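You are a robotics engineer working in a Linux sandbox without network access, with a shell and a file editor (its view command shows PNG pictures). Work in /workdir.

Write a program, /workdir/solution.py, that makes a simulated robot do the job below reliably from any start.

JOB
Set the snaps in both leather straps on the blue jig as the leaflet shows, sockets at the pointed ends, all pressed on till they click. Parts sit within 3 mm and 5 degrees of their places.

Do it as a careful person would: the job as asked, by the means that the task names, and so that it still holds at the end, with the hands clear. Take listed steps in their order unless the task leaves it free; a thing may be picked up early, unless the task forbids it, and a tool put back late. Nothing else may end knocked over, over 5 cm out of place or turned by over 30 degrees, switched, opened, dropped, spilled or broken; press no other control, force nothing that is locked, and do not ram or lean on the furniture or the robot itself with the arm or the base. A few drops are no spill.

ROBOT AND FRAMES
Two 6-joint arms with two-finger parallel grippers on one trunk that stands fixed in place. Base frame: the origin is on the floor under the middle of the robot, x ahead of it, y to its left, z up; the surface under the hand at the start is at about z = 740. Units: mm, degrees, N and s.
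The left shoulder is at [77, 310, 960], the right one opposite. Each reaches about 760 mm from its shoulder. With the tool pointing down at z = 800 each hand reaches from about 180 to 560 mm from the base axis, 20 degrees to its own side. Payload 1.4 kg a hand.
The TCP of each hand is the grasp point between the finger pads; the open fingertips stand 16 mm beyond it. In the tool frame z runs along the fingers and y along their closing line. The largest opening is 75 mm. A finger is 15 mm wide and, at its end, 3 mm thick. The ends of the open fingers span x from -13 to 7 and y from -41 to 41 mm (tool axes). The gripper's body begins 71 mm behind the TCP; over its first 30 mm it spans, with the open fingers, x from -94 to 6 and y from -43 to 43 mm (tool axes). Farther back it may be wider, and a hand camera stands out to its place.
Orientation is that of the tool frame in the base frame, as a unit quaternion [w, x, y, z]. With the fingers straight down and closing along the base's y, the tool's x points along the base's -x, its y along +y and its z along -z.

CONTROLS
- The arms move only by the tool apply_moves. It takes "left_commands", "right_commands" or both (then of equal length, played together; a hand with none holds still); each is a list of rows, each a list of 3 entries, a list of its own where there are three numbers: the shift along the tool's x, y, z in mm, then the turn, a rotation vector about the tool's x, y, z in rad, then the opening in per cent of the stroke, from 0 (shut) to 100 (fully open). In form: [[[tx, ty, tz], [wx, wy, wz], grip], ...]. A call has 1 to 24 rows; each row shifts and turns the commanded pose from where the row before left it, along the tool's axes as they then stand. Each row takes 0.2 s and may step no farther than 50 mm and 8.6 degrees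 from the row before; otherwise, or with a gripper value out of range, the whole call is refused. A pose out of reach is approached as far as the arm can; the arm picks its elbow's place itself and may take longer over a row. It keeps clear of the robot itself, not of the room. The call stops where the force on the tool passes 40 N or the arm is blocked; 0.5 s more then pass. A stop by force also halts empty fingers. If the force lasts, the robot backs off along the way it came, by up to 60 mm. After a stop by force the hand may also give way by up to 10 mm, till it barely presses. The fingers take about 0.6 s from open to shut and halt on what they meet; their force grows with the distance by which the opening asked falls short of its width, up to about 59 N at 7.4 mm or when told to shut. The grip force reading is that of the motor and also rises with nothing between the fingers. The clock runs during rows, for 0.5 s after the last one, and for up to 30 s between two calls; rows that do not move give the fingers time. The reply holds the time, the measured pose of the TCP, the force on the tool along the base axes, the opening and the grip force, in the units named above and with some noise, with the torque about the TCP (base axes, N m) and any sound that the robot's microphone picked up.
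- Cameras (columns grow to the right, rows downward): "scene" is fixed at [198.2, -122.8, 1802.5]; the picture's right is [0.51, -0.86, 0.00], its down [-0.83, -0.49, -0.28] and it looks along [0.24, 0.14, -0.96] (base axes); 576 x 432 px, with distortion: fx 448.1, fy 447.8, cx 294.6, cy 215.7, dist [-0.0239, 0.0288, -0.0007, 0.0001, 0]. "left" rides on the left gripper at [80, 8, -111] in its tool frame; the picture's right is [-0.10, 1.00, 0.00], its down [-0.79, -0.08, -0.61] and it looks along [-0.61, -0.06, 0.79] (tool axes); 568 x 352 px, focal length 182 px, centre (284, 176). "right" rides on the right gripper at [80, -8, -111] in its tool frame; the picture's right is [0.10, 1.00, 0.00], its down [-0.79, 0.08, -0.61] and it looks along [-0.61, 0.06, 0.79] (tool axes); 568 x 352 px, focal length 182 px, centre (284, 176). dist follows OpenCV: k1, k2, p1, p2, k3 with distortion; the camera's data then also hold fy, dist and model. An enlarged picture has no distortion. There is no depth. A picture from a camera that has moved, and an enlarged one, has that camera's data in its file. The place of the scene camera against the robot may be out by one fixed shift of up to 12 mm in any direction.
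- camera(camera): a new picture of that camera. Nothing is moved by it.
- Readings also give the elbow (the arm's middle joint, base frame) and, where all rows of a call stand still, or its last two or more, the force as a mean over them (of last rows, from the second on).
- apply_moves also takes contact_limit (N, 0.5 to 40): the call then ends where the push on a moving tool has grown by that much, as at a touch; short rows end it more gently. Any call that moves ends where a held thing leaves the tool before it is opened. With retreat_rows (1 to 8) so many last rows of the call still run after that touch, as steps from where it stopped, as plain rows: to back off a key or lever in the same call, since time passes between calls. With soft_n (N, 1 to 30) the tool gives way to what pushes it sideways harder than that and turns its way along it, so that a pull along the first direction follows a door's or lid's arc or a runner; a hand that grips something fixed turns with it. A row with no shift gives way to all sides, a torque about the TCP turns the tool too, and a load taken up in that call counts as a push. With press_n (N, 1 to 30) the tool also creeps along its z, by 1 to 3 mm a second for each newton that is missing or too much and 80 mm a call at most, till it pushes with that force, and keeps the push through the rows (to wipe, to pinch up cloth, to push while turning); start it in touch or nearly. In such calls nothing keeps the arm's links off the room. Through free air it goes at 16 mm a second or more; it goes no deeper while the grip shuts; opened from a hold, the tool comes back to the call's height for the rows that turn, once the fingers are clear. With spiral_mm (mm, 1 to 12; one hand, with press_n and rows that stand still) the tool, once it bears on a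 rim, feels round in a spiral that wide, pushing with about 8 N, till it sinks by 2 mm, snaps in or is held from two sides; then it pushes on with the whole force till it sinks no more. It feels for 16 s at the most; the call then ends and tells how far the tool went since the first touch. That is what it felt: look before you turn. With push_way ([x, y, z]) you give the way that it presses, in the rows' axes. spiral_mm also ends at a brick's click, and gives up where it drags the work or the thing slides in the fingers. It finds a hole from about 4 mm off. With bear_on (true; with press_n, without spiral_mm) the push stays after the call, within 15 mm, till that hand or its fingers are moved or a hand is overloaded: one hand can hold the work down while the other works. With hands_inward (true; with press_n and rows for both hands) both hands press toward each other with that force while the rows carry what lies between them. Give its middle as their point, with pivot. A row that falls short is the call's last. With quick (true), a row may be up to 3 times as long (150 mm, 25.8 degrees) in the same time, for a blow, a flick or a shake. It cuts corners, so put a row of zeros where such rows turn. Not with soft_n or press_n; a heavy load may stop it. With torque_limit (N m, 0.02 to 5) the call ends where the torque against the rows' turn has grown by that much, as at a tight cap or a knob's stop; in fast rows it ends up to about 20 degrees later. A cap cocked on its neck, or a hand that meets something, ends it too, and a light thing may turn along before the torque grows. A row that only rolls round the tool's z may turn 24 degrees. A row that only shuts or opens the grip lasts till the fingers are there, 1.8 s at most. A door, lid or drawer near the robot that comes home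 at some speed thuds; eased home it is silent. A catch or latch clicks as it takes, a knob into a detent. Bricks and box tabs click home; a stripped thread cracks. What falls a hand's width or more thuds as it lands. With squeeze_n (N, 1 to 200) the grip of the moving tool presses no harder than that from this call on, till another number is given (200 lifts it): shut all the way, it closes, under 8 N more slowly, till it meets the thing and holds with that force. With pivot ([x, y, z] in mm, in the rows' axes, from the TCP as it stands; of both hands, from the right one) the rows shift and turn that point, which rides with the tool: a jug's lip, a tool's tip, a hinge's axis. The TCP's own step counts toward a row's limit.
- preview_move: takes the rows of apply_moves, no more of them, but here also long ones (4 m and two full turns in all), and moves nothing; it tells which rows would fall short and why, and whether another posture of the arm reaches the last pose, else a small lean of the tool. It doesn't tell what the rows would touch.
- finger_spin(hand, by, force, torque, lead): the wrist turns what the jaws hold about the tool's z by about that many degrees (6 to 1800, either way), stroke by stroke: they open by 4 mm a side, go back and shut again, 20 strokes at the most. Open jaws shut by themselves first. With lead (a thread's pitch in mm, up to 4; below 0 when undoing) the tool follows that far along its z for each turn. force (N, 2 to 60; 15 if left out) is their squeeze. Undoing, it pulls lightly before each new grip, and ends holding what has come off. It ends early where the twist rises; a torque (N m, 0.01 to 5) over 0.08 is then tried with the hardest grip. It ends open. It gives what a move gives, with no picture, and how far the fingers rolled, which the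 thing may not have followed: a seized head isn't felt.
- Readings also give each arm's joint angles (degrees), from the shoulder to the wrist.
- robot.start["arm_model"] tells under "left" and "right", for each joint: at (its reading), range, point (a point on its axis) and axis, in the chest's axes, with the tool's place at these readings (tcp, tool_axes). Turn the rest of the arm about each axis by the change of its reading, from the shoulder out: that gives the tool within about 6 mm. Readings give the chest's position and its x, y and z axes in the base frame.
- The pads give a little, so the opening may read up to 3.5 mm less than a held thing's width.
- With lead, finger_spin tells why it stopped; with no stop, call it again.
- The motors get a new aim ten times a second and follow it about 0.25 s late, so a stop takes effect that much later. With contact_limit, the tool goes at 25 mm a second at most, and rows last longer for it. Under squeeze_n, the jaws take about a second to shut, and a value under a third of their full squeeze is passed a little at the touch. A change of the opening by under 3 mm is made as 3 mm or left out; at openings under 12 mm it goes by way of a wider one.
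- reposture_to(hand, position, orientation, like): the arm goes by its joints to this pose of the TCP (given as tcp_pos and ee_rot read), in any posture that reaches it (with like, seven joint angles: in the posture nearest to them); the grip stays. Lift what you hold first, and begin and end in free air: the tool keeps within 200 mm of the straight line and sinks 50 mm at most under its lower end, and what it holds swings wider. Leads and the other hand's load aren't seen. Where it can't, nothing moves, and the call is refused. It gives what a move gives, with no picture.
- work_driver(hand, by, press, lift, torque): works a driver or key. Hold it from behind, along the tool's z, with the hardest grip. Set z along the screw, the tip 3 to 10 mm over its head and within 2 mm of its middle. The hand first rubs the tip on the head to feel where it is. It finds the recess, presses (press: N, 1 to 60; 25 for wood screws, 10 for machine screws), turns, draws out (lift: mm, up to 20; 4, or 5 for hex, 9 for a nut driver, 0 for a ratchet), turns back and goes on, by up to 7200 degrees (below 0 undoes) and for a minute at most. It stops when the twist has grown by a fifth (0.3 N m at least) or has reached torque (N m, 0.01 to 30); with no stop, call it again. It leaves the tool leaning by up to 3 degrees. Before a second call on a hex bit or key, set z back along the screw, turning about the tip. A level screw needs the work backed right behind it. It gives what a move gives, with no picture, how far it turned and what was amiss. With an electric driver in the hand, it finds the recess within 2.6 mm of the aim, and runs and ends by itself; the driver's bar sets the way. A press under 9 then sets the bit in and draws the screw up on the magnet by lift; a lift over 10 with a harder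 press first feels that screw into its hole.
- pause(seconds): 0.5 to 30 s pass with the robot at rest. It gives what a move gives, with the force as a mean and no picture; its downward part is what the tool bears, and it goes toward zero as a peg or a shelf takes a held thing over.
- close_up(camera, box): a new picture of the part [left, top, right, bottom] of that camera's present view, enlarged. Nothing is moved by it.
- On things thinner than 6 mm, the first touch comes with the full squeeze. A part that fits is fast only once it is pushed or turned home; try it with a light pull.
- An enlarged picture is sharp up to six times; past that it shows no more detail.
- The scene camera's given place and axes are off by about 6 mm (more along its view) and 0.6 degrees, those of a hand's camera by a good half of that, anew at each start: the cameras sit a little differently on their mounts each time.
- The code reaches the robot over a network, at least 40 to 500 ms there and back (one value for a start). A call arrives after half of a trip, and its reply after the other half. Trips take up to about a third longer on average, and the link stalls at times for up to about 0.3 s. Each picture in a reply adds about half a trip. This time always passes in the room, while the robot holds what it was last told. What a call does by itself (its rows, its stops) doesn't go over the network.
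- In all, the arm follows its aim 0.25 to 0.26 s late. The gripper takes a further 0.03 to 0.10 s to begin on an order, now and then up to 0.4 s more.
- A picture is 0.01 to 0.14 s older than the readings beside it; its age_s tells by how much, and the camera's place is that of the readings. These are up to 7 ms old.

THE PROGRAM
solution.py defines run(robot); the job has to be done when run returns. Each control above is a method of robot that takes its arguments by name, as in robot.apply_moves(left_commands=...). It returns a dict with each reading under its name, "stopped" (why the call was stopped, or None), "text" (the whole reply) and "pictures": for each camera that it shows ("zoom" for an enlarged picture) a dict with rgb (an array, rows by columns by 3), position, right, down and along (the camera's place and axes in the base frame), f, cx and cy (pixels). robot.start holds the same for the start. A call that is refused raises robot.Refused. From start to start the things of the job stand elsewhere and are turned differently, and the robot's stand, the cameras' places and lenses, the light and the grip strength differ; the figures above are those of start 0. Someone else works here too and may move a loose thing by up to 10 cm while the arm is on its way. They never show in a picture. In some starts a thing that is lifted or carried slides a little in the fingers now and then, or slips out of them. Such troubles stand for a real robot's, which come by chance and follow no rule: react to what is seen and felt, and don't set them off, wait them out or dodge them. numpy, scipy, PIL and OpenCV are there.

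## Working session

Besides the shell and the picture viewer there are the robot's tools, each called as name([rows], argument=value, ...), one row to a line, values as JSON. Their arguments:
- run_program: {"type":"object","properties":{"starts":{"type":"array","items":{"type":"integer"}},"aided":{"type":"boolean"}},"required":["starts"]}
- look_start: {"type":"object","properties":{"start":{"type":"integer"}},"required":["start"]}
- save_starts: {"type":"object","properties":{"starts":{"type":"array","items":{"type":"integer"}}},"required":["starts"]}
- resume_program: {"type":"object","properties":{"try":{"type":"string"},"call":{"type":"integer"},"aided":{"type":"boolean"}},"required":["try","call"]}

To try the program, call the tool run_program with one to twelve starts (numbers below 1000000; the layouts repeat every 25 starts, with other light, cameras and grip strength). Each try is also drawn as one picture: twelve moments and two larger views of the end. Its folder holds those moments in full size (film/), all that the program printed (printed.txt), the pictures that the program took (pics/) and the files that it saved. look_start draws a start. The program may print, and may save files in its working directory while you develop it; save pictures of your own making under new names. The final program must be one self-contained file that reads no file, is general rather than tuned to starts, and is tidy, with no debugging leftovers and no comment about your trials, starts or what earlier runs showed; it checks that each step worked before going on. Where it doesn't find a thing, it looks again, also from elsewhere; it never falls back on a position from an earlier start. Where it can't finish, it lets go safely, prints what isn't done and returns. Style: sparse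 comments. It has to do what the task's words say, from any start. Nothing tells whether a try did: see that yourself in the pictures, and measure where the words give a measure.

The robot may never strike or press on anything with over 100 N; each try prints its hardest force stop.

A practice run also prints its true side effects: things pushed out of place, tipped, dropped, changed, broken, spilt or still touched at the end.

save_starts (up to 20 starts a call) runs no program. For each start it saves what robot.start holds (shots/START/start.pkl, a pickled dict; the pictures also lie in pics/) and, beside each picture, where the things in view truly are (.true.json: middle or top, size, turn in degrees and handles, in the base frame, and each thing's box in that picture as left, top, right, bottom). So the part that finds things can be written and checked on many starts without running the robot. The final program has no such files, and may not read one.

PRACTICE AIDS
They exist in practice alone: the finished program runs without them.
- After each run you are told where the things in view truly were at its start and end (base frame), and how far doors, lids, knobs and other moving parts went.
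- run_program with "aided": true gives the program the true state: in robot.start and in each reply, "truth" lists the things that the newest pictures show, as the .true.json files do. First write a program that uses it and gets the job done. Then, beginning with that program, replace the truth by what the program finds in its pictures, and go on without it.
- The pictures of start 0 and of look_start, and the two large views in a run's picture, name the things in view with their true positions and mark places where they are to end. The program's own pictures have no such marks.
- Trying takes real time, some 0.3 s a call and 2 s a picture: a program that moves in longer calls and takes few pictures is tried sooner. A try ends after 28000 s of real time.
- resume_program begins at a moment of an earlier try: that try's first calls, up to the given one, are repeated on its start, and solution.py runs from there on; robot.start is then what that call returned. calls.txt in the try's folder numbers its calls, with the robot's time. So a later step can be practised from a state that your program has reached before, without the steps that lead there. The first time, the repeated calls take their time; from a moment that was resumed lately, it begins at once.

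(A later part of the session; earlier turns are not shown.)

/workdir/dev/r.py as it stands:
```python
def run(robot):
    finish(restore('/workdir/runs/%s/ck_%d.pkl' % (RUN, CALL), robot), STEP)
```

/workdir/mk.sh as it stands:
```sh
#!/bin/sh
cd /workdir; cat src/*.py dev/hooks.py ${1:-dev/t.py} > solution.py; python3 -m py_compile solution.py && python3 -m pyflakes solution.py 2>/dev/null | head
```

```bash
cd /workdir && cat src/h_parts.py
```

```text
# ---------------------------------------------------------------- caps, sockets and studs

# Opening before and after the grip, height of the fingertips over the part's foot, squeeze, height of the way in over its seat.
Grip = namedtuple('Grip', 'wide shut height squeeze mouth')
POST_HEIGHT = 6.6
GRIPS = {CAP: Grip(24, 3.3, 6.8, 30, POCKET_DEPTH), SOCKET: Grip(33, 17, 2.4, 200, POST_HEIGHT), STUD: Grip(26, 9.5, 4.1, 200, POST_HEIGHT)}
ACROSS = Grip(31, 18, 1, 30, 0)
LEANS = range(-44, 49, 4)
FINGERTIPS = vec([-6, 0, 16], [7, 0, 16])
# After a miss the aim is varied, outward and to the side.
STRAYS = vec([0, 0, 0], [0, 0, 0], [-1.1, 0, 0], [.6, 1, 0], [.6, -1, 0], [-1.1, 1.6, 0], [-1.1, -1.6, 0], [1.9, 0, 0])


def grip_pose(arm, shape, foot, lean):
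    toward = arm.outward(foot)
    R = attitude(toward, lean)
    corner = foot + GRIPS[shape].height * UP - heading(toward) * np.clip(6.5 - lean / 7, 1.5, 5)
    return Pose(corner - R @ [6.5, 0, 16], R)


def cross_grip(part, toward, lean, lift):
    """The hand across the widest place of a part that lies anyhow, with the fingertips at least lift above what it lies on."""
    R = attitude(toward, lean)
    tool = Pose(part.pose(part.shape.middle) - R @ [.5 + lean / 10, 0, 12], R)
    return tool + max(part.corners[:, 2].min() + lift - tool(FINGERTIPS)[:, 2].min(), 0) * UP


def place_pose(arm, foot):
    held = arm.load.local
    R = about(2, arm.outward(foot) - bearing(held.R[1]) + 90) @ held.R.T
    return Pose(foot - R @ held.p, R)


def lean_for(arm, shape, *feet):
    """The least lean that leaves the arm room at all these places, most at the last; infinite if it does not reach them."""
    for lean in range(10, 39, 2):
        tools = [grip_pose(arm, shape, foot + 12 * UP, lean) for foot in feet]
        want = min(5 + 3.2 * (38 - lean), 50)
        if min(map(arm.room, tools)) > min(want, 15) and arm.linkage.solve(tools[-1])[1] > want:
            return lean
    return np.inf


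class Setter(Worker):
    def find_part(self, part):
        """Searches around the place where a part was lost, and makes sure from a second side."""
        scene, last = self.scene, part.pose.p
        tiles = sorted((last + (x, y, 0) for x, y in product(range(-200, 201, 100), repeat=2)), key=lambda X: norm(X - last))
        for X, vantage in [*product(tiles[:1], VANTAGES[:1] + VANTAGES[2:4]), *product(tiles[1:], VANTAGES[:1])]:
            if not 170 < X[0] < 780:
                continue
            arm = self.handy(X)
            arm.grip = ACROSS.wide
            self.overlook(arm, scene.floor(X), *vantage)
            scene.look(arm)
            for ground in islice(scene.glimpses(arm, part, scene.floor(X)), 4):
                first = scene.close_up(arm, ground)
                if scene.identify([first], part, ground, 10):
                    ground = scene.floor(part.pose(part.shape.middle))
                    part.lose()
                    self.searches += 1
                    self.overlook(arm, ground, 10, 110, (50, -50, 25, -25)[self.searches % 4])
                    scene.look(arm)
                    if scene.identify([first, scene.close_up(arm, ground)], part, ground, 10):
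                        return
        raise Trouble(f'the {part.name} is lost')

    def fetch(self, part, seat):
        """Picks a part up, if possible with a hand that also reaches its seat; one that has fallen over or lies cramped is set down anew."""
        shape, grip, obstacles = part.shape, GRIPS[part.shape], self.scene.obstacles(part)
        foot = lambda: part.pose(grip.height * UP) - grip.height * UP
        for feet in ((foot(), self.scene.jig.pose(seat)), (foot(),)) if tipped(part.pose.R) < (25 if shape is CAP else 14) else ():
            lean, _, arm = min((lean_for(arm, shape, *feet), arm.distance(feet[-1]), arm) for arm in self.arms)
            tool = lambda: grip_pose(arm, shape, foot(), lean)
            if lean < np.inf and (part.base or obstacles.clearance(tool()(skin(grip.wide))) > 0):
                return self.pick(arm, part, grip, tool)
        plans, points, axis = [], skin(ACROSS.wide), part.pose.R[:, 2]
        for toward, lean, lift in product(bearing(axis) + np.arange(0, 360, 15), LEANS[1:-2], (1, 3, 5)):
            tool = cross_grip(part, toward, lean, lift)
            skew = abs(tool.R[:, 1] @ axis)
            for arm in self.arms if skew < .4 else ():
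                room = min(arm.room(tool), arm.room(tool + 45 * UP))
                gap = obstacles.clearance(tool(points)) if room > 3 else -np.inf
                if gap > -1:
                    tilt = min(tipped(attitude(0, last) @ tool.R.T @ part.pose.R) for last in LEANS)
                    merit = min(room, 20) / 8 + min(gap, 3) - max(tilt, 20) / 6 - abs(lean - 10) / 40 - 12 * skew - lift / 2
                    plans.append((merit, (arm, toward, lean, lift)))
        if not plans:
            raise Trouble(f'the {part.name} is out of reach')
        arm, *way = ranked(plans)[0]
        print('across', arm.hand, way, tipped(part.pose.R))
        self.pick(arm, part, ACROSS, lambda: cross_grip(part, *way))
        self.put_down(arm, seat)

    def feel_table(self, arm, part, tool):
        """Touches the table on either side of a loose part to learn its level, by which the camera tells its distance."""
        scene, opening = self.scene, max(arm.grip, ACROSS.wide)
        above = lambda pose: pose(skin(opening))[:, 2].min() - part.corners[:, 2].min()
        touch = tool() + -above(tool()) * UP
        if scene.floor(part.pose.p)[2] == TABLE and scene.obstacles(part).clearance(touch(skin(opening))) > 3:
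            arm.grip = opening
            arm.settle(arm.over(touch, 7), 1.5)
            arm.dip(15)
            print(' table', above(arm.pose), part.corners[:, 2].min())
            part.put(part.pose + (above(arm.pose) + .4) * UP)
            arm.shift(8 * UP)

    def pick(self, arm, part, grip, tool):
        scene, base = self.scene, part.base
        print('pick', part.name, arm.hand, tipped(-tool().R))
        arm.grip = grip.wide
        self.hover(arm, base, lambda: tool() + 40 * UP)
        follow = lambda reach=9: scene.update(scene.close_up(arm, part.pose.p), part, reach)
        follow(5 if base else 9)
        self.close_in(arm, base, lambda: tool() + 14 * UP, 2.5)
        if scene.measure(scene.close_up(arm, part.pose.p), part, *((0, 0) if base else (2.5, 3))) < .45:
            part.lose()
            raise Setback(f'the {part.name} does not stand as it did')
        if not base:
            self.feel_table(arm, part, tool)
            follow()
        for lift in (0, 1.2, 2.4):
            self.close_in(arm, base, lambda: tool() + lift * UP, (1.4, 1.4, 1), None if base else follow)
            print(' at', arm.pose.p - tool().p)
            arm.set_grip(0, squeeze_n=grip.squeeze)
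            print(' shut', arm.opening)
            shut = arm.opening
            if abs(shut - grip.shut) < 2 or grip is ACROSS and shut > 2:
                break
            arm.set_grip(grip.wide)
            if shut < grip.shut or lift > 2:
                part.lose()
                raise Setback(f'the {part.name} does not sit in the fingers')
        if base:
            scene.look(arm, base)
        axis, closing = part.pose.R[:, 2], arm.pose.R[:, 1]
        arm.hold(part, part.pose.turned(unit(np.cross(closing, axis)), np.degrees(np.arcsin(axis @ closing)), part.pose(grip.height * UP)))
        follow(6)
        print(' held', part.local.p)
        arm.shift(14 * UP, pace=.4)

    def release(self, arm, pose, base):
        part, arm.load = arm.load, None
        part.put(pose, base)
        arm.set_grip(max(arm.opening, GRIPS[part.shape].shut) + 11)
        arm.shift(20 * UP)

    def landing(self, arm, seat):
        """The hand's pose in which its part, as upright as can be, touches a free place of the table in reach of the hand for its seat."""
        part, jig, obstacles, points = arm.load, self.scene.jig, self.scene.obstacles(), skin(arm.opening + 11)
        setter, spots = self.nearest(jig.pose(seat)), []
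        for spot in vec(*product(range(250, 561, 20), range(-300, 301, 25), [TABLE])):
            free = obstacles.clearance([spot + 5 * UP])
            if free > 20 and lean_for(setter, part.shape, spot, jig.pose(seat)) < np.inf:
                spots.append((min(free, 45) - norm(spot - jig.pose.p) / 8 - max(setter.distance(spot) - 400, 0) / 6, spot))
        for lean in sorted(LEANS, key=lambda lean: tipped(attitude(0, lean) @ part.local.R)):
            for turn, spot in product((0, 45, -45, 90, -90), ranked(spots)):
                tool = part.shape.resting(attitude(arm.outward(spot) + turn, lean) @ part.local.R, spot) * part.local.inv
                lift = max(TABLE - tool(points)[:, 2].min(), 0)
                if lift < 4 and min(arm.room(tool), arm.room(tool + 50 * UP)) > 10 and obstacles.clearance(tool(points)) > 12:
                    print('landing', spot, turn, lean, lift, tipped(tool.R @ part.local.R))
                    return tool + lift * UP
        raise Trouble(f'there is no place to set the {part.name} down')

    def put_down(self, arm, seat):
        part, goal = arm.load, self.landing(arm, seat)
        self.hover(arm, None, lambda: goal + 45 * UP)
        self.close_in(arm, None, lambda: arm.over(goal, 7), 3, deg=1.5)
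        arm.dip(12)
        print(' on table', arm.pose.p - goal.p)
        self.release(arm, part.pose, None)
        part.lose()

    def can_set(self, arm, seat):
        """Whether the part is held so that this hand can set it."""
        foot = self.scene.jig.pose(seat)
        tool = place_pose(arm, foot)
        lean = np.degrees(np.arctan2(tool.R[:, 2] @ heading(arm.outward(foot)), -tool.R[2, 2]))
        return 0 < lean < 43 and arm.room(tool) > 2 and tool(FINGERTIPS)[:, 2].min() > foot[2]

    def land(self, arm, seat, stray, height):
        """Lets the part down through the mouth of its pocket or post, aiming for this height over the seat; gives the seat as seen."""
        scene, jig, part = self.scene, self.scene.jig, arm.load
        target = Thing(MOUTH if part.shape is CAP else POST, jig.pose * Pose(seat), jig)
        lead = about(2, arm.outward(target.pose.p)) @ stray + (GRIPS[part.shape].mouth - .6) * UP

        def closer():
            picture = scene.close_up(arm, part.pose.p - 6 * UP)
            scene.measure(picture, part, 1.5 if part.shape is CAP else 0, 1.5)
            if not self.can_set(arm, seat):
                raise Setback(f'the {part.name} has turned in the fingers')
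            (score, pose), = scene.match(picture, target, [jig.pose * Pose(seat)], 4)
            print(' target', score, jig.pose.inv(pose.p) - seat)
            if score > .2:
                target.put(pose, jig)

        self.close_in(arm, jig, lambda: arm.over(place_pose(arm, target.pose.p + lead), 9), .5, closer, slack=1.5)
        print(' over', jig.pose.inv(part.pose.p) - target.local.p)
        arm.dip(part.pose.p[2] - target.pose.p[2] - height)
        print(' down', jig.pose.inv(part.pose.p) - target.local.p)
        return target.local.p

    def offset(self, arm, seat):
        """Where the part is seen to be from its seat."""
        scene, part = self.scene, arm.load
        self.check(arm, scene.jig)
        scene.measure(scene.close_up(arm, part.pose.p), part, 0, 2)
        off = scene.jig.pose.inv(part.pose.p) - seat
        print(' SEEN', part.name, arm.hand, about(2, -arm.outward(arm.pose.p)) @ scene.jig.pose.R @ off, 'lean %.0f' % tipped(-arm.pose.R))
        return off

    def in_pocket(self, cap, seat):
        jig = self.scene.jig
        off = jig.pose.inv(cap.pose.p) - seat
        print(' lies', off, tipped(cap.pose.R))
        if norm(off[:2]) > 2 or off[2] > 1.5 or tipped(cap.pose.R) > 7:
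            return False
        cap.put(jig.pose * Pose(seat), jig)
        return True

    def seat_cap(self, arm, seat):
        scene, cap = self.scene, arm.load
        for tries, stray in enumerate(STRAYS):
            off = self.offset(arm, self.land(arm, seat, stray, -5))
            if off[2] < 1.8 + .2 * tries and norm(off[:2]) < 3:
                break
            arm.shift((12 - off[2]) * UP)
        else:
            raise Setback(f'the {cap.name} misses its pocket')
        self.release(arm, scene.jig.pose * Pose(seat), None)
        cap.lose()
        self.check(arm, scene.jig)
        ground = scene.jig.pose(seat)
        if not (scene.identify([scene.close_up(arm, ground)], cap, ground, 5, (0, 15)) and self.in_pocket(cap, seat)):
            raise Setback(f'the {cap.name} does not lie in its pocket')

    def press(self, arm, seat):
        """Pushes harder and harder till the part clicks; the post holds it, and a push along the fingers spares the wrist."""
        top, foot = arm.load, self.scene.jig.pose(seat)
        rest, outward = arm.joints_for(arm.pose + (foot - top.pose.p)), heading(arm.outward(foot))
        way = outward * np.clip(arm.pose.R[:, 2] @ outward - .17, 0, .27) - UP
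        arm.push(rest, np.outer((5, 8, 11), -UP))
        for force in (18, 24, 29, 33):
            if not arm.clicks:
                arm.push(rest, np.outer(8 + (force - 8) * vec(.3, .6, .85, 1, 1, 1, 1, .6, .3, 0), way))
                print('  press', force, arm.clicks, top.pose.p - foot)

    def perched(self, arm, post, lenience=0.):
        """Whether the part rests on the tip of its post. If so its height is known, and with it its distance from the camera."""
        jig, top, off = self.scene.jig, arm.load, self.offset(arm, post)
        sight = unit(top.pose.p - (arm.pose * arm.mount).p) @ jig.pose.R
        on_axis = off[2] - sight[2] * (off[:2] @ sight[:2]) / (sight[:2] @ sight[:2])
        print(' on axis %.1f' % on_axis)
        if max(on_axis, off[2] - .5) < 3.7 + lenience:
            return False
        top.put(top.pose + jig.pose.R @ sight * np.clip(.7 * (POST_HEIGHT - .4 - off[2]) / sight[2], -3, 3), arm)
        return True

    def seat_top(self, arm, seat):
        jig, top = self.scene.jig, arm.load
        for tries, stray in enumerate(STRAYS):
            arm.clicks = 0
            post = self.land(arm, seat, stray, 1.5)
            arm.rock(jig.pose.inv(top.pose.p)[2] - post[2])
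            threaded = arm.clicks or not self.perched(arm, post, .1 * tries)
            if threaded:
                self.press(arm, post)
            arm.relax()
            if arm.clicks:
                return self.release(arm, jig.pose * Pose(post), jig)
            if threaded:
                self.perched(arm, post, -.5)
            arm.shift((jig.pose(post)[2] + 15 - top.pose.p[2]) * UP, pace=.4)
        raise Setback(f'the {top.name} has not clicked')

    def set_part(self, part, seat):
        jig, reason, failures = self.scene.jig, f'the {part.name} does not get to stand upright', 0
        for _ in range(16):
            try:
                if part.astray:
                    self.find_part(part)
                    if part.shape is CAP and self.in_pocket(part, seat):
                        return
                if part.base is jig:
                    return
                if part.base not in self.arms:
                    failures = 0
                    self.fetch(part, seat)
                elif failures > 1 or not self.can_set(part.base, seat):
                    self.put_down(part.base, seat)
                else:
                    arm = part.base
                    self.hover(arm, jig, lambda: place_pose(arm, jig.pose(seat) + 40 * UP))
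                    (self.seat_cap if part.shape is CAP else self.seat_top)(arm, seat)
            except Setback as setback:
                print('SETBACK', setback)
                reason, failures = setback, failures + 1
        raise Trouble(reason)
```

```bash
cd /workdir && cat src/f_scene.py src/d_belief.py
```

```text
# ---------------------------------------------------------------- what is where

class Scene:
    def __init__(self, robot):
        self.belief = Belief()
        self.arms = [Arm(robot, hand, self.belief) for hand in ('left', 'right')]
        self.jig, self.rack, self.boards, self.parts, self.straps = None, None, [], [], {}

    @property
    def landmarks(self):
        return list(self.belief.origin)

    @property
    def loose(self):
        return [*self.parts, *self.straps.values()]

    def at_rest(self, but=None):
        return [thing for thing in dict.fromkeys(self.landmarks + self.loose) if thing is not but and thing.base not in self.arms and not thing.astray]

    def obstacles(self, but=None):
        boxes = [(thing.pose, *block) for thing in self.at_rest(but) for block in thing.shape.blocks]
        return Obstacles(boxes + [(self.rack, *block) for block in RACK if self.rack])

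    def floor(self, X):
        """The point under X on the table or on a flat thing."""
        levels = [TABLE]
        for thing in self.at_rest():
            at = thing.pose.inv(X)[:2]
            sunk = POCKET_DEPTH * (thing is self.jig and norm(POCKETS[:, :2] - at, axis=1).min() < 7)
            levels += [thing.pose.p[2] + high[2] - sunk for low, high in thing.shape.blocks
                       if isinstance(thing.shape, Slab) and all(low[:2] < at) and all(at < high[:2])]
        return vec(X[0], X[1], max(levels))

    def screens(self, thing, pose=None):
        """Bodies that may hide some of a thing's edges."""
        pose = pose or thing.pose
        return [(pose * other.local)(other.shape.corners) if other.base is thing else other.corners
                for other in self.loose if other is not thing and not other.astray and other.pose.p[2] > pose.p[2] - 1]

    def edges(self, thing):
        if thing.shape is not JIG:
            return thing.shape.edges
        caps = [part.local.p for part in self.parts if part.base is thing]
        return np.vstack([JIG.edges, *(moved(FILLED_POCKET if any(norm(cap - at) < 9 for cap in caps) else POCKET, Pose(at)) for at in POCKETS)])

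    def fit(self, arm, picture, thing, start=None):
        doubt = self.belief.doubt(arm, thing)
        return fit_edges(picture, self.edges(thing), thing.pose, doubt, self.screens(thing, start), start, 2 if start else 0)

    def search(self, arm, picture, thing, radius, count):
        """Fits of a flat thing wherever its colours show within radius of its expected place."""
        shape, expected = thing.shape, thing.pose
        reverse = flat((shape.outline[:, 0].min() + shape.outline[:, 0].max(), 0, 0), 180)
        for guess in islice(sweep(picture, shape, expected.p[2], expected.p, radius), count):
            doubt = self.belief.doubt(arm, Thing(shape, guess)) + Belief.RESTING + Belief.ADRIFT
            fits = [fit_edges(picture, self.edges(thing), start, doubt, self.screens(thing, start), slack=8)
                    for start in (guess, guess * reverse) if shape is not BOARD or abs(wrap(start.yaw - expected.yaw)) <= 90]
            yield max(fits, key=lambda fit: fit.share)

    def adopt(self, arm, picture, thing, fit):
        self.belief.learn(arm, thing, fit.pose, fit.doubt)
        picture.pose = arm.pose * arm.mount

    def register(self, arm, picture, thing, care):
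        """Fits a landmark: 'seek' also looks for it elsewhere, 'track' trusts that it is in place, 'aside' takes a clear fit only."""
        fit = self.fit(arm, picture, thing)
        if care == 'seek' and fit.share < .7:
            for found in self.search(arm, picture, thing, 130, 2):
                if found.share > max(fit.share + .1, .55):
                    way = thing.pose.twist_to(found.pose)
                    if way @ np.linalg.solve(self.belief.doubt(arm, thing), way) > 60:
                        self.belief.unsettle(thing)
                    fit = self.fit(arm, picture, thing, found.pose)
                    break
        if fit.share < (.7 if care == 'aside' else .45) and not (care == 'track' and fit.bulk > .65):
            return False
        self.adopt(arm, picture, thing, fit)
        return True

    def look(self, arm, needed=None, care='track'):
        """A wide picture, by which the arm finds its true pose against the landmarks in view; None if the needed one is not there."""
        picture = arm.picture()
        self.belief.age(arm)
        picture.pose = arm.pose * arm.mount
        if needed and not self.register(arm, picture, needed, care):
            return None
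        for rank, thing in enumerate(sorted(self.landmarks, key=lambda thing: norm(thing.pose.p - arm.pose.p))):
            if thing is not needed and thing.shape.height > 5 and (rank == 0 or norm((thing.pose.p - arm.pose.p)[:2]) < 220):
                self.register(arm, picture, thing, 'seek' if rank == 0 and not needed else 'aside')
        return picture

    def discover(self, arm, picture, shape, around, radius, least=.7):
        """Landmarks of this shape that the picture shows and that are not yet known."""
        for found in self.search(arm, picture, Thing(shape, Pose(around)), radius, 3):
            if found.share > least and all(norm(found.pose.p - known.pose.p) > 105 for known in self.landmarks if known.shape is shape):
                thing = Thing(shape, flat((*found.pose.p[:2], around[2]), found.pose.yaw))
                self.belief.add_landmark(thing)
                self.adopt(arm, picture, thing, self.fit(arm, picture, thing, found.pose))
                yield thing

    def close_up(self, arm, X):
        return arm.picture(np.clip(norm(X - (arm.pose * arm.mount).p) / 36, 1.5, 6), X + 4 * UP)

    def match(self, picture, part, poses, reach, hidden=()):
        """For each of these poses of a part: how well the picture shows it so within reach, and where at that level."""
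        level = poses[0].p[2]
        free = picture.without([*hidden, *(other.corners for other in self.loose if other is not part and other.pose.p[2] > level + 5 and not other.astray)])
        matches = [match_shape(picture, part.shape.edges(pose.inv(picture.pose.p)), pose, reach, free) for pose in poses]
        return [(score, Pose(picture.on_level(uv, pose.p[2]), pose.R)) for (uv, score), pose in zip(matches, poses)]

    def update(self, picture, part, reach=4.):
        """Brings a part's place up to date, on its base or in the fingers."""
        (score, pose), = self.match(picture, part, [part.pose], reach)
        if score < .15:
            if part.base not in self.arms:
                part.lose()
            raise Setback(f'the {part.name} is not where it was')
        part.put(pose, part.base)

    def measure(self, picture, part, depth, tilt=0.):
        """Also finds a part's distance, which its size tells, and its tilt, given how doubtful they are. Tells how well it fits."""
        held = part.base in self.arms
        if held:
            turns = range(-50, 51, 10)
            poses = [part.pose.turned(part.base.pose.R[:, 1], deg, part.pose(.6 * part.shape.height * UP)) for deg in turns]
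            best = np.argmax([score * (.9 if deg else 1) for deg, (score, _) in zip(turns, self.match(picture, part, poses, 6))])
            part.put(poses[best], part.base)
            tilt += 4 * bool(turns[best])
        before = part.pose
        self.update(picture, part, 9)
        sight = unit(part.pose.p - picture.pose.p)
        slide = norm(np.cross(before.p - part.pose.p, sight))
        edges = part.shape.edges(part.pose.inv(picture.pose.p))
        if slide > 1.2 and held or depth > 2:
            depths = np.arange(-12, 12.1, 1.5)
            start = before.p + np.cross(sight, np.cross(part.pose.p - before.p, sight))
            scores = np.array([match_shape(picture, edges, Pose(start + d * sight, before.R), 1)[1] for d in depths])
            weights = np.maximum(scores - .8 * scores.max(), 0) + 1e-9
            part.put(Pose(start + sight * (weights @ depths) / weights.sum(), before.R), part.base)
        slide, across = slide * held, picture.pose.R[:, 0]
        turning = np.outer(across, across) if held else np.eye(3) - np.outer(before.R[:, 2], before.R[:, 2])
        doubt = spread(.3, .2) + block_diag(np.outer(sight, sight) * (depth + slide) ** 2, turning * np.radians(tilt + slide) ** 2)
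        fit = fit_edges(picture, edges, part.pose, doubt, slack=.6)
        if fit.bulk > .55:
            part.put(fit.pose, part.base)
        return fit.bulk

    def identify(self, pictures, part, ground, reach, tilts=None):
        """Takes a part to lie near a point in the way that the pictures show best; tells whether it is there."""
        shape, hidden = part.shape, self.lookalikes(part)
        tilts = tilts or {np.clip(tilt + more, 0, 180) for tilt in shape.tilts for more in (-15, 0, 15)} | {30}

        def best(turns, ground, reach):
            views = [self.match(picture, part, [shape.resting(R, ground) for R in turns], reach, hidden) for picture in pictures]
            scores = np.mean([[score for score, _ in view] for view in views], 0)
            odds = [(1.5 if tilt < 45 else 1) * (1.06 if round(tilt) in shape.tilts else 1) for tilt in map(tipped, turns)]
            i = np.argmax((scores - .1) * odds)
            return scores[i], views[-1][i][1]

        score, pose = best(tumbles(tilts, 18), ground, reach)
        score, pose = best([pose.R @ R for R in tumbles((0, 5, 10), 4)], vec(*pose(shape.middle)[:2], ground[2]), 2 + 2 * len(pictures))
        red, _, blue = np.median(sample(pictures[-1].rgb, pictures[-1].pixel(pose(shape.corners * [.7, .7, 1]))), 0) + 8
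        print(' identify %.2f' % score, pose.p, '%.0f %.2f' % (tipped(pose.R), blue / red))
        if score < (.26 if tipped(pose.R) < 45 else .2) or blue > 1.25 * red:
            return False
        part.put(pose)
        return True

    def lookalikes(self, part):
        return [other.corners for other in self.parts if other is not part and (part.shape is CAP or other.shape is not CAP)]

    def glimpses(self, arm, part, around):
        """Points within some 60 mm on which a lost part may lie, the likeliest first."""
        shape, picture, matches = part.shape, arm.picture(2., around), []
        for x, y in product((-40, 0, 40), repeat=2):
            poses = [shape.resting(R, self.floor(around + (x, y, 0))) for R in tumbles(shape.tilts, 40)]
            matches += self.match(picture, part, poses, 21, self.lookalikes(part))
        spots = ranked((score, pose(shape.middle)) for score, pose in matches if score > .17)
        while spots:
            print(' glimpse', spots[0])
            uv = picture.pixel(spots[0])
            spots = [spot for spot in spots if norm(picture.pixel(spot) - uv) > 16 * picture.scale(spot)]
            grounds = [self.floor(picture.on_level(uv, level + shape.middle[2])) for level in TABLE + np.arange(20, -1, -4)]
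            yield min(grounds, key=lambda ground: norm(picture.pixel(ground + shape.middle) - uv))

    def retrieve(self, arm, picture, strap):
        """Looks for a lost strap, which may lie on other things, and makes it a landmark again."""
        shape, last, fits = strap.shape, strap.pose, []
        for level in TABLE + LEATHER + vec(0, RAILS, 26):
            guess = Thing(shape, flat((*last.p[:2], level), last.yaw))
            doubt = self.belief.doubt(arm, guess) + Belief.ADRIFT + Belief.LEANING
            for start in [guess.pose, *(found.pose for found in self.search(arm, picture, guess, 160, 2))]:
                fit = fit_edges(picture, shape.edges, start, doubt, self.screens(strap, start), slack=5)
                if all(norm(fit.pose.p - other.pose.p) > 20 for other in self.straps.values() if other is not strap):
                    fits.append(fit)
        best = max(fits, key=lambda fit: fit.share + fit.bulk, default=None)
        print(' retrieve', best and (best.share, best.bulk, best.pose(STRAP_ENDS).ravel(), tipped(best.pose.R)))
        if not best or best.share < .45:
            return False
        level = abs(best.pose(STRAP_ENDS)[:, 2] - TABLE - LEATHER).max() < 5
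        strap.put(flat((*best.pose.p[:2], TABLE + LEATHER), best.pose.yaw) if level else best.pose)
        self.belief.add_landmark(strap, level)
        self.adopt(arm, picture, strap, self.fit(arm, picture, strap, best.pose))
        return True

    def fit_held(self, arm, picture):
        """Brings a strap's place in the fingers up to date."""
        strap, pivot = arm.load, arm.pose([0, 0, 14])
        along, across, up = strap.pose.R.T
        carry = carried(strap.pose.p - pivot) @ block_diag(strap.pose.R, strap.pose.R)
        fit = fit_edges(picture, strap.shape.edges, strap.pose, carry @ spread((1.5, .6, .6), (1, 1.2, .6)) @ carry.T)
        if fit.share < .6:
            doubt = carry @ spread((5, 1, 2), (3, 4, 2)) @ carry.T
            starts = [strap.pose.turned(up, yaw, pivot).turned(across, pitch, pivot) + slide * along
                      for yaw, pitch, slide in product((-4, -2, 0, 2, 4), (-8, 0, 8), (-7, 0, 7))]
            best = max((fit_edges(picture, strap.shape.edges, start, doubt, slack=3) for start in starts), key=lambda fit: fit.share + fit.bulk)
            fit = best if best.share + best.bulk > fit.share + fit.bulk + .15 else fit
        if fit.share > .3:
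            strap.put(fit.pose, arm)
        return fit.share > .3

    def stock(self, arm, board):
        """How yellow a board's parts are, and which of them stands where on it."""
        picture = arm.picture(2., board.pose.p + PEDESTAL * UP)
        layouts = []
        for way in (1, -1):
            places = [(shape, board.pose * Pose((way * x, way * y, PEDESTAL)))
                      for x, top in zip(STANDS, (SOCKET, STUD) * 2) for shape, y in ((CAP, -26), (top, 26))]
            score = sum(match_shape(picture, shape.edges(place.inv(picture.pose.p)), place, 1.5)[1] for shape, place in places)
            layouts.append((score, places))
        places = max(layouts, key=lambda layout: layout[0])[1]
        on_parts = picture.free > picture.without([place(shape.corners) for shape, place in places])
        level = np.log(picture.rgb[on_parts] + 8)
        return np.median(level[:, 1] - level[:, 2]), [Thing(shape, place, board) for shape, place in places]


# ---------------------------------------------------------------- where the hands truly are

def spread(mm, deg):
    return np.diag(np.r_[np.broadcast_to(mm, 3), np.radians(np.broadcast_to(deg, 3))] ** 2)


class Belief:
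    """Kalman filter over the landmarks' poses and each arm's errors: joint offsets, tool offset, a local remainder."""
    LOCAL = spread(2.5, .5)
    RESTING = spread((0, 0, .3), (.04, .04, 0))
    LEANING = spread((0, 0, 8), (5, 5, 0))
    ADRIFT = spread((100, 100, 0), (0, 0, 45))

    def __init__(self):
        self.x, self.P = np.zeros(0), np.zeros((0, 0))
        self.index, self.origin, self.posture = {}, {}, {}

    def enter(self, key, *doubts):
        start = len(self.x)
        self.P = block_diag(self.P, *doubts)
        self.x = np.r_[self.x, np.zeros(len(self.P) - start)]
        self.index[key] = np.arange(start, len(self.x))

    def add_arm(self, arm):
        self.enter(arm, np.diag(np.radians([.7, 1, 1.5, 2.5, 2.5, 2.5]) ** 2), spread(4, .5), self.LOCAL)
        self.posture[arm] = np.zeros(6)

    def add_landmark(self, thing, level=True):
        self.enter(thing, self.ADRIFT + (self.RESTING if level else self.LEANING))
        self.origin[thing] = thing.pose

    def forget(self, thing):
        self.origin.pop(thing, None)
        self.index.pop(thing, None)

    def nearness(self, arm, q):
        return np.exp(-norm(q - self.posture[arm]) / 30)

    def true_tool(self, arm, read):
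        joints, offset, local = self.x[self.index[arm]].reshape(3, 6)
        q = arm.linkage.joints(read)
        tool = arm.linkage.pose(q + np.degrees(joints)) * arm.linkage.pose(q).inv * read * Pose().nudged(offset)
        return tool.nudged(local * self.nearness(arm, q))

    def reading_for(self, arm, tool):
        read = tool
        for _ in range(3):
            read = read.nudged(self.true_tool(arm, read).twist_to(tool))
        return read

    def age(self, arm):
        """Lets the local remainder fade with the way that the arm has gone since the last look."""
        q, i = arm.joints, self.index[arm][12:]
        keep = min(self.nearness(arm, q), .99)
        self.x[i] *= keep
        self.P[i] *= keep
        self.P[:, i] *= keep
        self.P[np.ix_(i, i)] += (1 - keep ** 2) * self.LOCAL
        self.posture[arm] = q

    def sensitivity(self, arm, thing):
        tool, A = arm.pose, np.zeros((6, len(self.x)))
        errors = np.c_[arm.linkage.jacobian(self.posture[arm]), block_diag(tool.R, tool.R), np.eye(6)]
        A[:, self.index[arm]] = -carried(thing.pose.p - tool.p) @ errors
        if thing in self.index:
            A[:, self.index[thing]] = np.eye(6)
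        return A

    def doubt(self, arm, thing):
        A = self.sensitivity(arm, thing)
        return A @ self.P @ A.T

    def unsettle(self, thing):
        self.P[np.ix_(self.index[thing], self.index[thing])] += self.ADRIFT

    def learn(self, arm, thing, seen, doubt):
        """Takes over a landmark's pose as fitted in this arm's picture."""
        before, relative = self.doubt(arm, thing), arm.pose.inv * seen
        gain = self.P @ self.sensitivity(arm, thing).T @ np.linalg.inv(before)
        for _ in range(4):
            self.x += gain @ thing.pose.twist_to(arm.pose * relative)
            for landmark, origin in self.origin.items():
                landmark.put(origin.nudged(self.x[self.index[landmark]]))
        self.P -= gain @ (before - doubt) @ gain.T
        self.P = (self.P + self.P.T) / 2
```

```bash
cd /workdir && cat dev/hooks.py dev/t.py dev/res.sh; grep -n -m40 -B2 -A2 "out of reach" runs/032_start11/log.txt | cut -c1-330 | head -60
```

```text
# dev hooks
import builtins, os, pickle, time
np.set_printoptions(precision=2, suppress=True, linewidth=200)
_logf = open('log.txt', 'w'); os.makedirs('dbg', exist_ok=True)
DBG = dict(n=0, call=0, clock=0, views=[], moves=[], shots=[])
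def print(*a, **k):
    builtins.print(f"[{DBG['call']}]", *a, file=_logf, flush=True)
class Spy:
    def __init__(s, r): s.r = r; s.start = r.start; s.Refused = r.Refused; DBG.setdefault('start', r.start)
    def __getattr__(s, name):
        def f(**k):
            r = getattr(s.r, name)(**k); DBG['call'] += 1; DBG['clock'] = r.get('clock', DBG['clock'])
            DBG.setdefault('replies', {})[DBG['call']] = (name, k, {a: ({c: {x: y for x, y in p.items() if x != 'rgb'} for c, p in b.items()} if a == 'pictures' else b) for a, b in r.items()})
            odd = [l for l in r['text'].split('\n') if l and not l.startswith(('left_', 'right_', 'chest', 'clock', 'stops so far')) and 'joints allow' not in l]
            if odd and not r.get('pictures'): print('  >>', name, odd)
            return r
        return f
def _overlay(pic, uv, name, crop=None):
    k = 2 if crop else 1.5
    im = cv2.resize((255 * (np.clip(pic.rgb[..., ::-1], 0, 255) / 255.) ** .7).astype(np.uint8), None, fx=k, fy=k, interpolation=cv2.INTER_CUBIC)
    for u in uv:
        if abs(u).max() < 3000: cv2.circle(im, tuple(int(round(((x + .5) * k - .5) * 16)) for x in u), 10, (0, 0, 255) if crop else (0, 255, 0), -1, cv2.LINE_AA, 4)
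    if crop and len(uv):
        c = np.clip((uv.mean(0) * k).astype(int), 190, np.array(im.shape[1::-1]) - 190); im = im[c[1] - 190:c[1] + 190, c[0] - 190:c[0] + 190].copy()
    cv2.putText(im, name, (3, 12), 0, .45, (0, 255, 255), 1)
    cv2.imwrite(f"dbg/{DBG['call']:04d}_{DBG['n'] % 100:02d}_{name.split()[0]}.jpg", im); DBG['n'] += 1
_match = Scene.match
def match(self, picture, part, poses, reach, *a, **k):
    r = _match(self, picture, part, poses, reach, *a, **k)
    if len(poses) == 1 and part.shape in (POST, MOUTH):
        score, pose = max(r, key=lambda m: m[0])
        _overlay(picture, picture.project(pose, part.shape.edges(pose.inv(picture.pose.p)))[1], f"{part.shape.name} {DBG['call']} {score:.2f} {pose.p - poses[0].p}", True)
    if len(poses) == 1: DBG['score'] = r[0][0]
    return r
Scene.match = match
_update = Scene.update
def update(self, picture, part, reach=4.):
    try: _update(self, picture, part, reach)
    except Setback:
        _overlay(picture, picture.project(part.pose, part.shape.edges(part.pose.inv(picture.pose.p)))[1], f"FAIL{part.shape.name} {DBG['call']} {DBG['score']:.2f}", True); raise
Scene.update = update
_register = Scene.register
def register(self, arm, picture, thing, care):
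    before = arm.pose.inv * thing.pose; DBG['fits'] = []
    ok = _register(self, arm, picture, thing, care)
    after = arm.pose.inv * thing.pose
    d = (thing.pose * before.inv).twist_to(thing.pose * after.inv)
    if care != 'aside' or ok: print('   reg', arm.hand[0], thing.name, care, ok, ' '.join('%.2f/%.2f' % f for f in DBG['fits']), np.r_[d[:3], np.degrees(d[3:])])
    if ok: DBG['views'].append(dict(call=DBG['call'], hand=arm.hand, thing=thing.name, read=(arm.read.p, arm.read.R), aim=(arm.aim.p, arm.aim.R), rel=(after.p, after.R), pose=(thing.pose.p, thing.pose.R), mount=(arm.mount.p, arm.mount.R), w=arm.opening, care=care))
    if care != 'aside' and not ok: _overlay(picture, picture.project(thing.pose, thing.shape.edges)[1], f"FAIL{thing.name} {DBG['call']}")
    return ok
Scene.register = register
_send = Arm.send
def send(self, aims, **o):
    ok = _send(self, aims, **o)
    DBG['moves'].append(dict(call=DBG['call'], hand=self.hand, read=(self.read.p, self.read.R), aim=(self.aim.p, self.aim.R), q=self.angles, w=self.opening, ok=ok))
    return ok
Arm.send = send
_nudge = Arm.nudge
def nudge(self, turn, **o):
    q = self.angles; _nudge(self, turn, **o)
    DBG.setdefault('nudges', []).append((DBG['call'], self.hand, q, turn, self.angles - q, o))
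Arm.nudge = nudge
_settle = Arm.settle
def settle(self, goal, mm, *a, **k):
    c = DBG['call']; ok = _settle(self, goal, mm, *a, **k)
    print('   settle', mm, ok, self.pose(self.tip) - goal(self.tip), 'room %.0f' % self.room(goal))
    return ok
Arm.settle = settle
def dump(extra=None):
    pickle.dump(dict(DBG, extra=extra), open('log.pkl', 'wb'))
_fit = fit_edges
def fit_edges(*a, **k):
    r = _fit(*a, **k); DBG.setdefault('fits', []).append((r.share, r.bulk)); return r
_fit_held = Scene.fit_held
def fit_held(self, arm, picture):
    b = arm.load.local; ok = _fit_held(self, arm, picture); s = arm.load
    print('   held', ok, (b.inv * s.local).p, np.degrees(unspin((b.inv * s.local).R)))
    DBG['views'].append(dict(call=DBG['call'], hand=arm.hand, thing=s.name, held=True, rel=(s.local.p, s.local.R), mount=(arm.mount.p, arm.mount.R), w=arm.opening, care='held'))
    _overlay(picture, picture.project(s.pose, s.shape.edges)[1], f"held {DBG['call']} %.2f/%.2f" % DBG['fits'][-1])
    return ok
Scene.fit_held = fit_held
def _named():
    d = {k: v for k, v in globals().items() if isinstance(v, (Slab, Turned)) or isinstance(v, type) and v.__module__ == Pose.__module__}
    d.update({'strap ' + k: v for k, v in STRAPS.items()}); return d
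def checkpoint(job, label=''):
    names = {id(v): k for k, v in _named().items()}
    class P(pickle.Pickler):
        def persistent_id(s, o): return 'robot' if isinstance(o, Spy) else names.get(id(o))
    P(open(f"ck_{DBG['call']}.pkl", 'wb')).dump((job, DBG['call'])); print('CHECKPOINT', label, DBG['clock'])
def restore(path, robot):
    d = dict(_named(), robot=Spy(robot))
    class U(pickle.Unpickler):
        def persistent_load(s, k): return d[k]
    job, DBG['call'] = U(open(path, 'rb')).load(); return job
_measure = Scene.measure
def measure(self, picture, part, depth, tilt=0.):
    b = part.pose; bulk = _measure(self, picture, part, depth, tilt); w = b.twist_to(part.pose); T = about(2, -bearing(b.p - picture.pose.p))
    print('   measure', part.name, T @ w[:3], 'tilt %.1f' % np.degrees(T @ w[3:])[1], 'score %.2f bulk %.2f' % (DBG['score'], bulk))
    _overlay(picture, picture.project(part.pose, part.shape.edges(part.pose.inv(picture.pose.p)))[1], f"{part.shape.name} {DBG['call']} {DBG['score']:.2f} {bulk:.2f}", True)
    return bulk
Scene.measure = measure
_retrieve = Scene.retrieve
def retrieve(self, arm, picture, s):
    ok = _retrieve(self, arm, picture, s)
    _overlay(picture, picture.project(s.pose, s.shape.edges)[1], f"retrieve {DBG['call']} {ok}")
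    return ok
Scene.retrieve = retrieve
_identify = Scene.identify
def identify(self, pictures, part, ground, *a):
    ok = _identify(self, pictures, part, ground, *a); picture = pictures[-1]; pose = part.pose if ok else Pose(ground)
    _overlay(picture, picture.project(pose, part.shape.edges(pose.inv(picture.pose.p)))[1], f"ident {DBG['call']} {ok}", True)
    return ok
Scene.identify = identify
def finish(job, first=0):
    import traceback
    try:
        if first is None:
            job.survey(); first = 0
            print([(t.name, t.pose.p, round(t.pose.yaw, 1)) for t in job.scene.landmarks]); checkpoint(job, 'step 0')
        for i, step in list(enumerate(job.steps()))[first:]:
            print('====', i, step[0], step[1].name, step[2], DBG['clock'])
            job.do(*step); checkpoint(job, f'step {i + 1}')
        job.park(job.active); builtins.print('ALL DONE')
    except Exception:
        print(traceback.format_exc()); builtins.print('FAILED', DBG['call'], traceback.format_exc().split('\n')[-2])
        checkpoint(job, 'failed'); arm = job.active or job.arms[0]
        arm.robot.pause(seconds=2)
        for c in (arm.hand, 'scene'):
            for t in arm.robot.camera(camera=c).get('truth') or []: print('TRUTH', c, t['name'], t['centre'], t['yaw'], t.get('tilt'))
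    finally:
        dump()
def run(robot):
    finish(Job(Spy(robot)), None)
#!/bin/sh
# res.sh run call step [extra file]
cd /workdir; (cat dev/t.py; echo "RUN, CALL, STEP = '$1', $2, $3"; cat dev/r.py; [ -n "$4" ] && cat $4) > tmp/test.py; ./mk.sh tmp/test.py
411-[471]    reg l black strap seek True 0.93/0.96 [-1.11  2.14 -0.33  0.3  -0.21  0.12]
412-[471]    reg l jig aside True 0.86/0.91 [-0.27  0.31  0.14 -0.25 -0.2   0.19]
413:[472]   >> apply_moves ["left hand out of reach, approached as far as the arm can: row 11 (row 11: the arm would meet the robot's body; short by 4.0 mm and 0.0 degrees)"]
414:[473]   >> apply_moves ["left hand out of reach, approached as far as the arm can: row 1 (row 1: the arm would meet the robot's body; short by 6.0 mm and 0.0 degrees)"]
415:[474]   >> apply_moves ["left hand out of reach, approached as far as the arm can: row 1 (row 1: the arm would meet the robot's body; short by 6.0 mm and 1.0 degrees)"]
416:[475]   >> apply_moves ["left hand out of reach, approached as far as the arm can: row 1 (row 1: the arm would meet the robot's body; short by 7.0 mm and 1.0 degrees)"]
417:[476]   >> apply_moves ["left hand out of reach, approached as far as the arm can: row 1 (row 1: the arm would meet the robot's body; short by 7.0 mm and 1.0 degrees)"]
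418:[477]   >> apply_moves ["left hand out of reach, approached as far as the arm can: row 1 (row 1: the arm would meet the robot's body; short by 7.0 mm and 1.0 degrees)"]
419:[478]   >> apply_moves ["left hand out of reach, approached as far as the arm can: row 1 (row 1: the arm would meet the robot's body; short by 7.0 mm and 1.0 degrees)"]
420:[479]   >> apply_moves ["left hand out of reach, approached as far as the arm can: row 1 (row 1: the arm would meet the robot's body; short by 7.0 mm and 1.0 degrees)"]
421:[480]   >> apply_moves ["left hand out of reach, approached as far as the arm can: row 1 (row 1: the arm would meet the robot's body; short by 7.0 mm and 1.0 degrees)"]
422:[481]   >> apply_moves ["left hand out of reach, approached as far as the arm can: row 1 (row 1: the arm would meet the robot's body; short by 6.0 mm and 1.0 degrees)"]
423:[482]   >> apply_moves ["left hand out of reach, approached as far as the arm can: row 1 (row 1: the arm would meet the robot's body; short by 7.0 mm and 1.0 degrees)"]
424:[483]   >> apply_moves ["left hand out of reach, approached as far as the arm can: row 1 (row 1: the arm would meet the robot's body; short by 7.0 mm and 1.0 degrees)"]
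425:[484]   >> apply_moves ["left hand out of reach, approached as far as the arm can: row 1 (row 1: the arm would meet the robot's body; short by 6.0 mm and 1.0 degrees)"]
426:[485]   >> apply_moves ["left hand out of reach, approached as far as the arm can: row 1 (row 1: the arm would meet the robot's body; short by 7.0 mm and 0.0 degrees)"]
427:[486]   >> apply_moves ["left hand out of reach, approached as far as the arm can: row 1 (row 1: the arm would meet the robot's body; short by 6.0 mm and 0.0 degrees)"]
428:[487]   >> apply_moves ["left hand out of reach, approached as far as the arm can: row 1 (row 1: the arm would meet the robot's body; short by 6.0 mm and 0.0 degrees)"]
429:[488]   >> apply_moves ["left hand out of reach, approached as far as the arm can: row 1 (row 1: the arm would meet the robot's body; short by 7.0 mm and 0.0 degrees)"]
430:[489]   >> apply_moves ["left hand out of reach, approached as far as the arm can: row 1 (row 1: the arm would meet the robot's body; short by 6.0 mm and 0.0 degrees)"]
431:[490]   >> apply_moves ["left hand out of reach, approached as far as the arm can: row 1 (row 1: the arm would meet the robot's body; short by 6.0 mm and 0.0 degrees)"]
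432:[491]   >> apply_moves ["left hand out of reach, approached as far as the arm can: row 1 (row 1: the arm would meet the robot's body; short by 5.0 mm and 0.0 degrees)"]
433-[491]    settle 3 20 [0.41 0.66 9.19] room 8
434-[492]    reg l black strap track True 0.92/0.98 [ 0.52  1.07 -0.69  0.08 -0.12  0.07]
435-[492]    reg l jig aside True 0.82/0.86 [-0.17  0.   -0.02 -0.1  -0.09  0.03]
436:[493]   >> apply_moves ["left hand out of reach, approached as far as the arm can: row 1 (row 1: the arm would meet the robot's body; short by 5.0 mm and 0.0 degrees)"]
437:[494]   >> apply_moves ["left hand out of reach, approached as far as the arm can: row 1 (row 1: the arm would meet the robot's body; short by 5.0 mm and 0.0 degrees)"]
438:[495]   >> apply_moves ["left hand out of reach, approached as far as the arm can: row 1 (row 1: the arm would meet the robot's body; short by 6.0 mm and 0.0 degrees)"]
439:[496]   >> apply_moves ["left hand out of reach, approached as far as the arm can: row 1 (row 1: the arm would meet the robot's body; short by 5.0 mm and 0.0 degrees)"]
440:[497]   >> apply_moves ["left hand out of reach, approached as far as the arm can: row 1 (row 1: the arm would meet the robot's body; short by 5.0 mm and 0.0 degrees)"]
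441:[498]   >> apply_moves ["left hand out of reach, approached as far as the arm can: row 1 (row 1: the arm would meet the robot's body; short by 5.0 mm and 0.0 degrees)"]
442:[499]   >> apply_moves ["left hand out of reach, approached as far as the arm can: row 1 (row 1: the arm would meet the robot's body; short by 4.0 mm and 0.0 degrees)"]
443:[500]   >> apply_moves ["left hand out of reach, approached as far as the arm can: row 1 (row 1: the arm would meet the robot's body; short by 5.0 mm and 0.0 degrees)"]
444:[501]   >> apply_moves ["left hand out of reach, approached as far as the arm can: row 1 (row 1: the arm would meet the robot's body; short by 5.0 mm and 0.0 degrees)"]
445:[502]   >> apply_moves ["left hand out of reach, approached as far as the arm can: row 1 (row 1: the arm would meet the robot's body; short by 5.0 mm and 0.0 degrees)"]
446:[503]   >> apply_moves ["left hand out of reach, approached as far as the arm can: row 1 (row 1: the arm would meet the robot's body; short by 5.0 mm and 0.0 degrees)"]
447:[504]   >> apply_moves ["left hand out of reach, approached as far as the arm can: row 1 (row 1: the arm would meet the robot's body; short by 5.0 mm and 0.0 degrees)"]
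448:[505]   >> apply_moves ["left hand out of reach, approached as far as the arm can: row 1 (row 1: the arm would meet the robot's body; short by 5.0 mm and 0.0 degrees)"]
449:[506]   >> apply_moves ["left hand out of reach, approached as far as the arm can: row 1 (row 1: the arm would meet the robot's body; short by 4.0 mm and 0.0 degrees)"]
450:[507]   >> apply_moves ["left hand out of reach, approached as far as the arm can: row 1 (row 1: the arm would meet the robot's body; short by 5.0 mm and 0.0 degrees)"]
451:[508]   >> apply_moves ["left hand out of reach, approached as far as the arm can: row 1 (row 1: the arm would meet the robot's body; short by 5.0 mm and 0.0 degrees)"]
452:[509]   >> apply_moves ["left hand out of reach, approached as far as the arm can: row 1 (row 1: the arm would meet the robot's body; short by 5.0 mm and 0.0 degrees)"]
453:[510]   >> apply_moves ["left hand out of reach, approached as far as the arm can: row 1 (row 1: the arm would meet the robot's body; short by 5.0 mm and 0.0 degrees)"]
454:[511]   >> apply_moves ["left hand out of reach, approached as far as the arm can: row 1 (row 1: the arm would meet the robot's body; short by 5.0 mm and 0.0 degrees)"]
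455:[512]   >> apply_moves ["left hand out of reach, approached as far as the arm can: row 1 (row 1: the arm would meet the robot's body; short by 5.0 mm and 0.0 degrees)"]
456-[512]    settle 3 20 [0.48 2.19 7.89] room 8
457-[513]    reg l black strap track True 0.80/0.96 [ 0.23  0.15 -0.05 -0.01 -0.01 -0.01]
```

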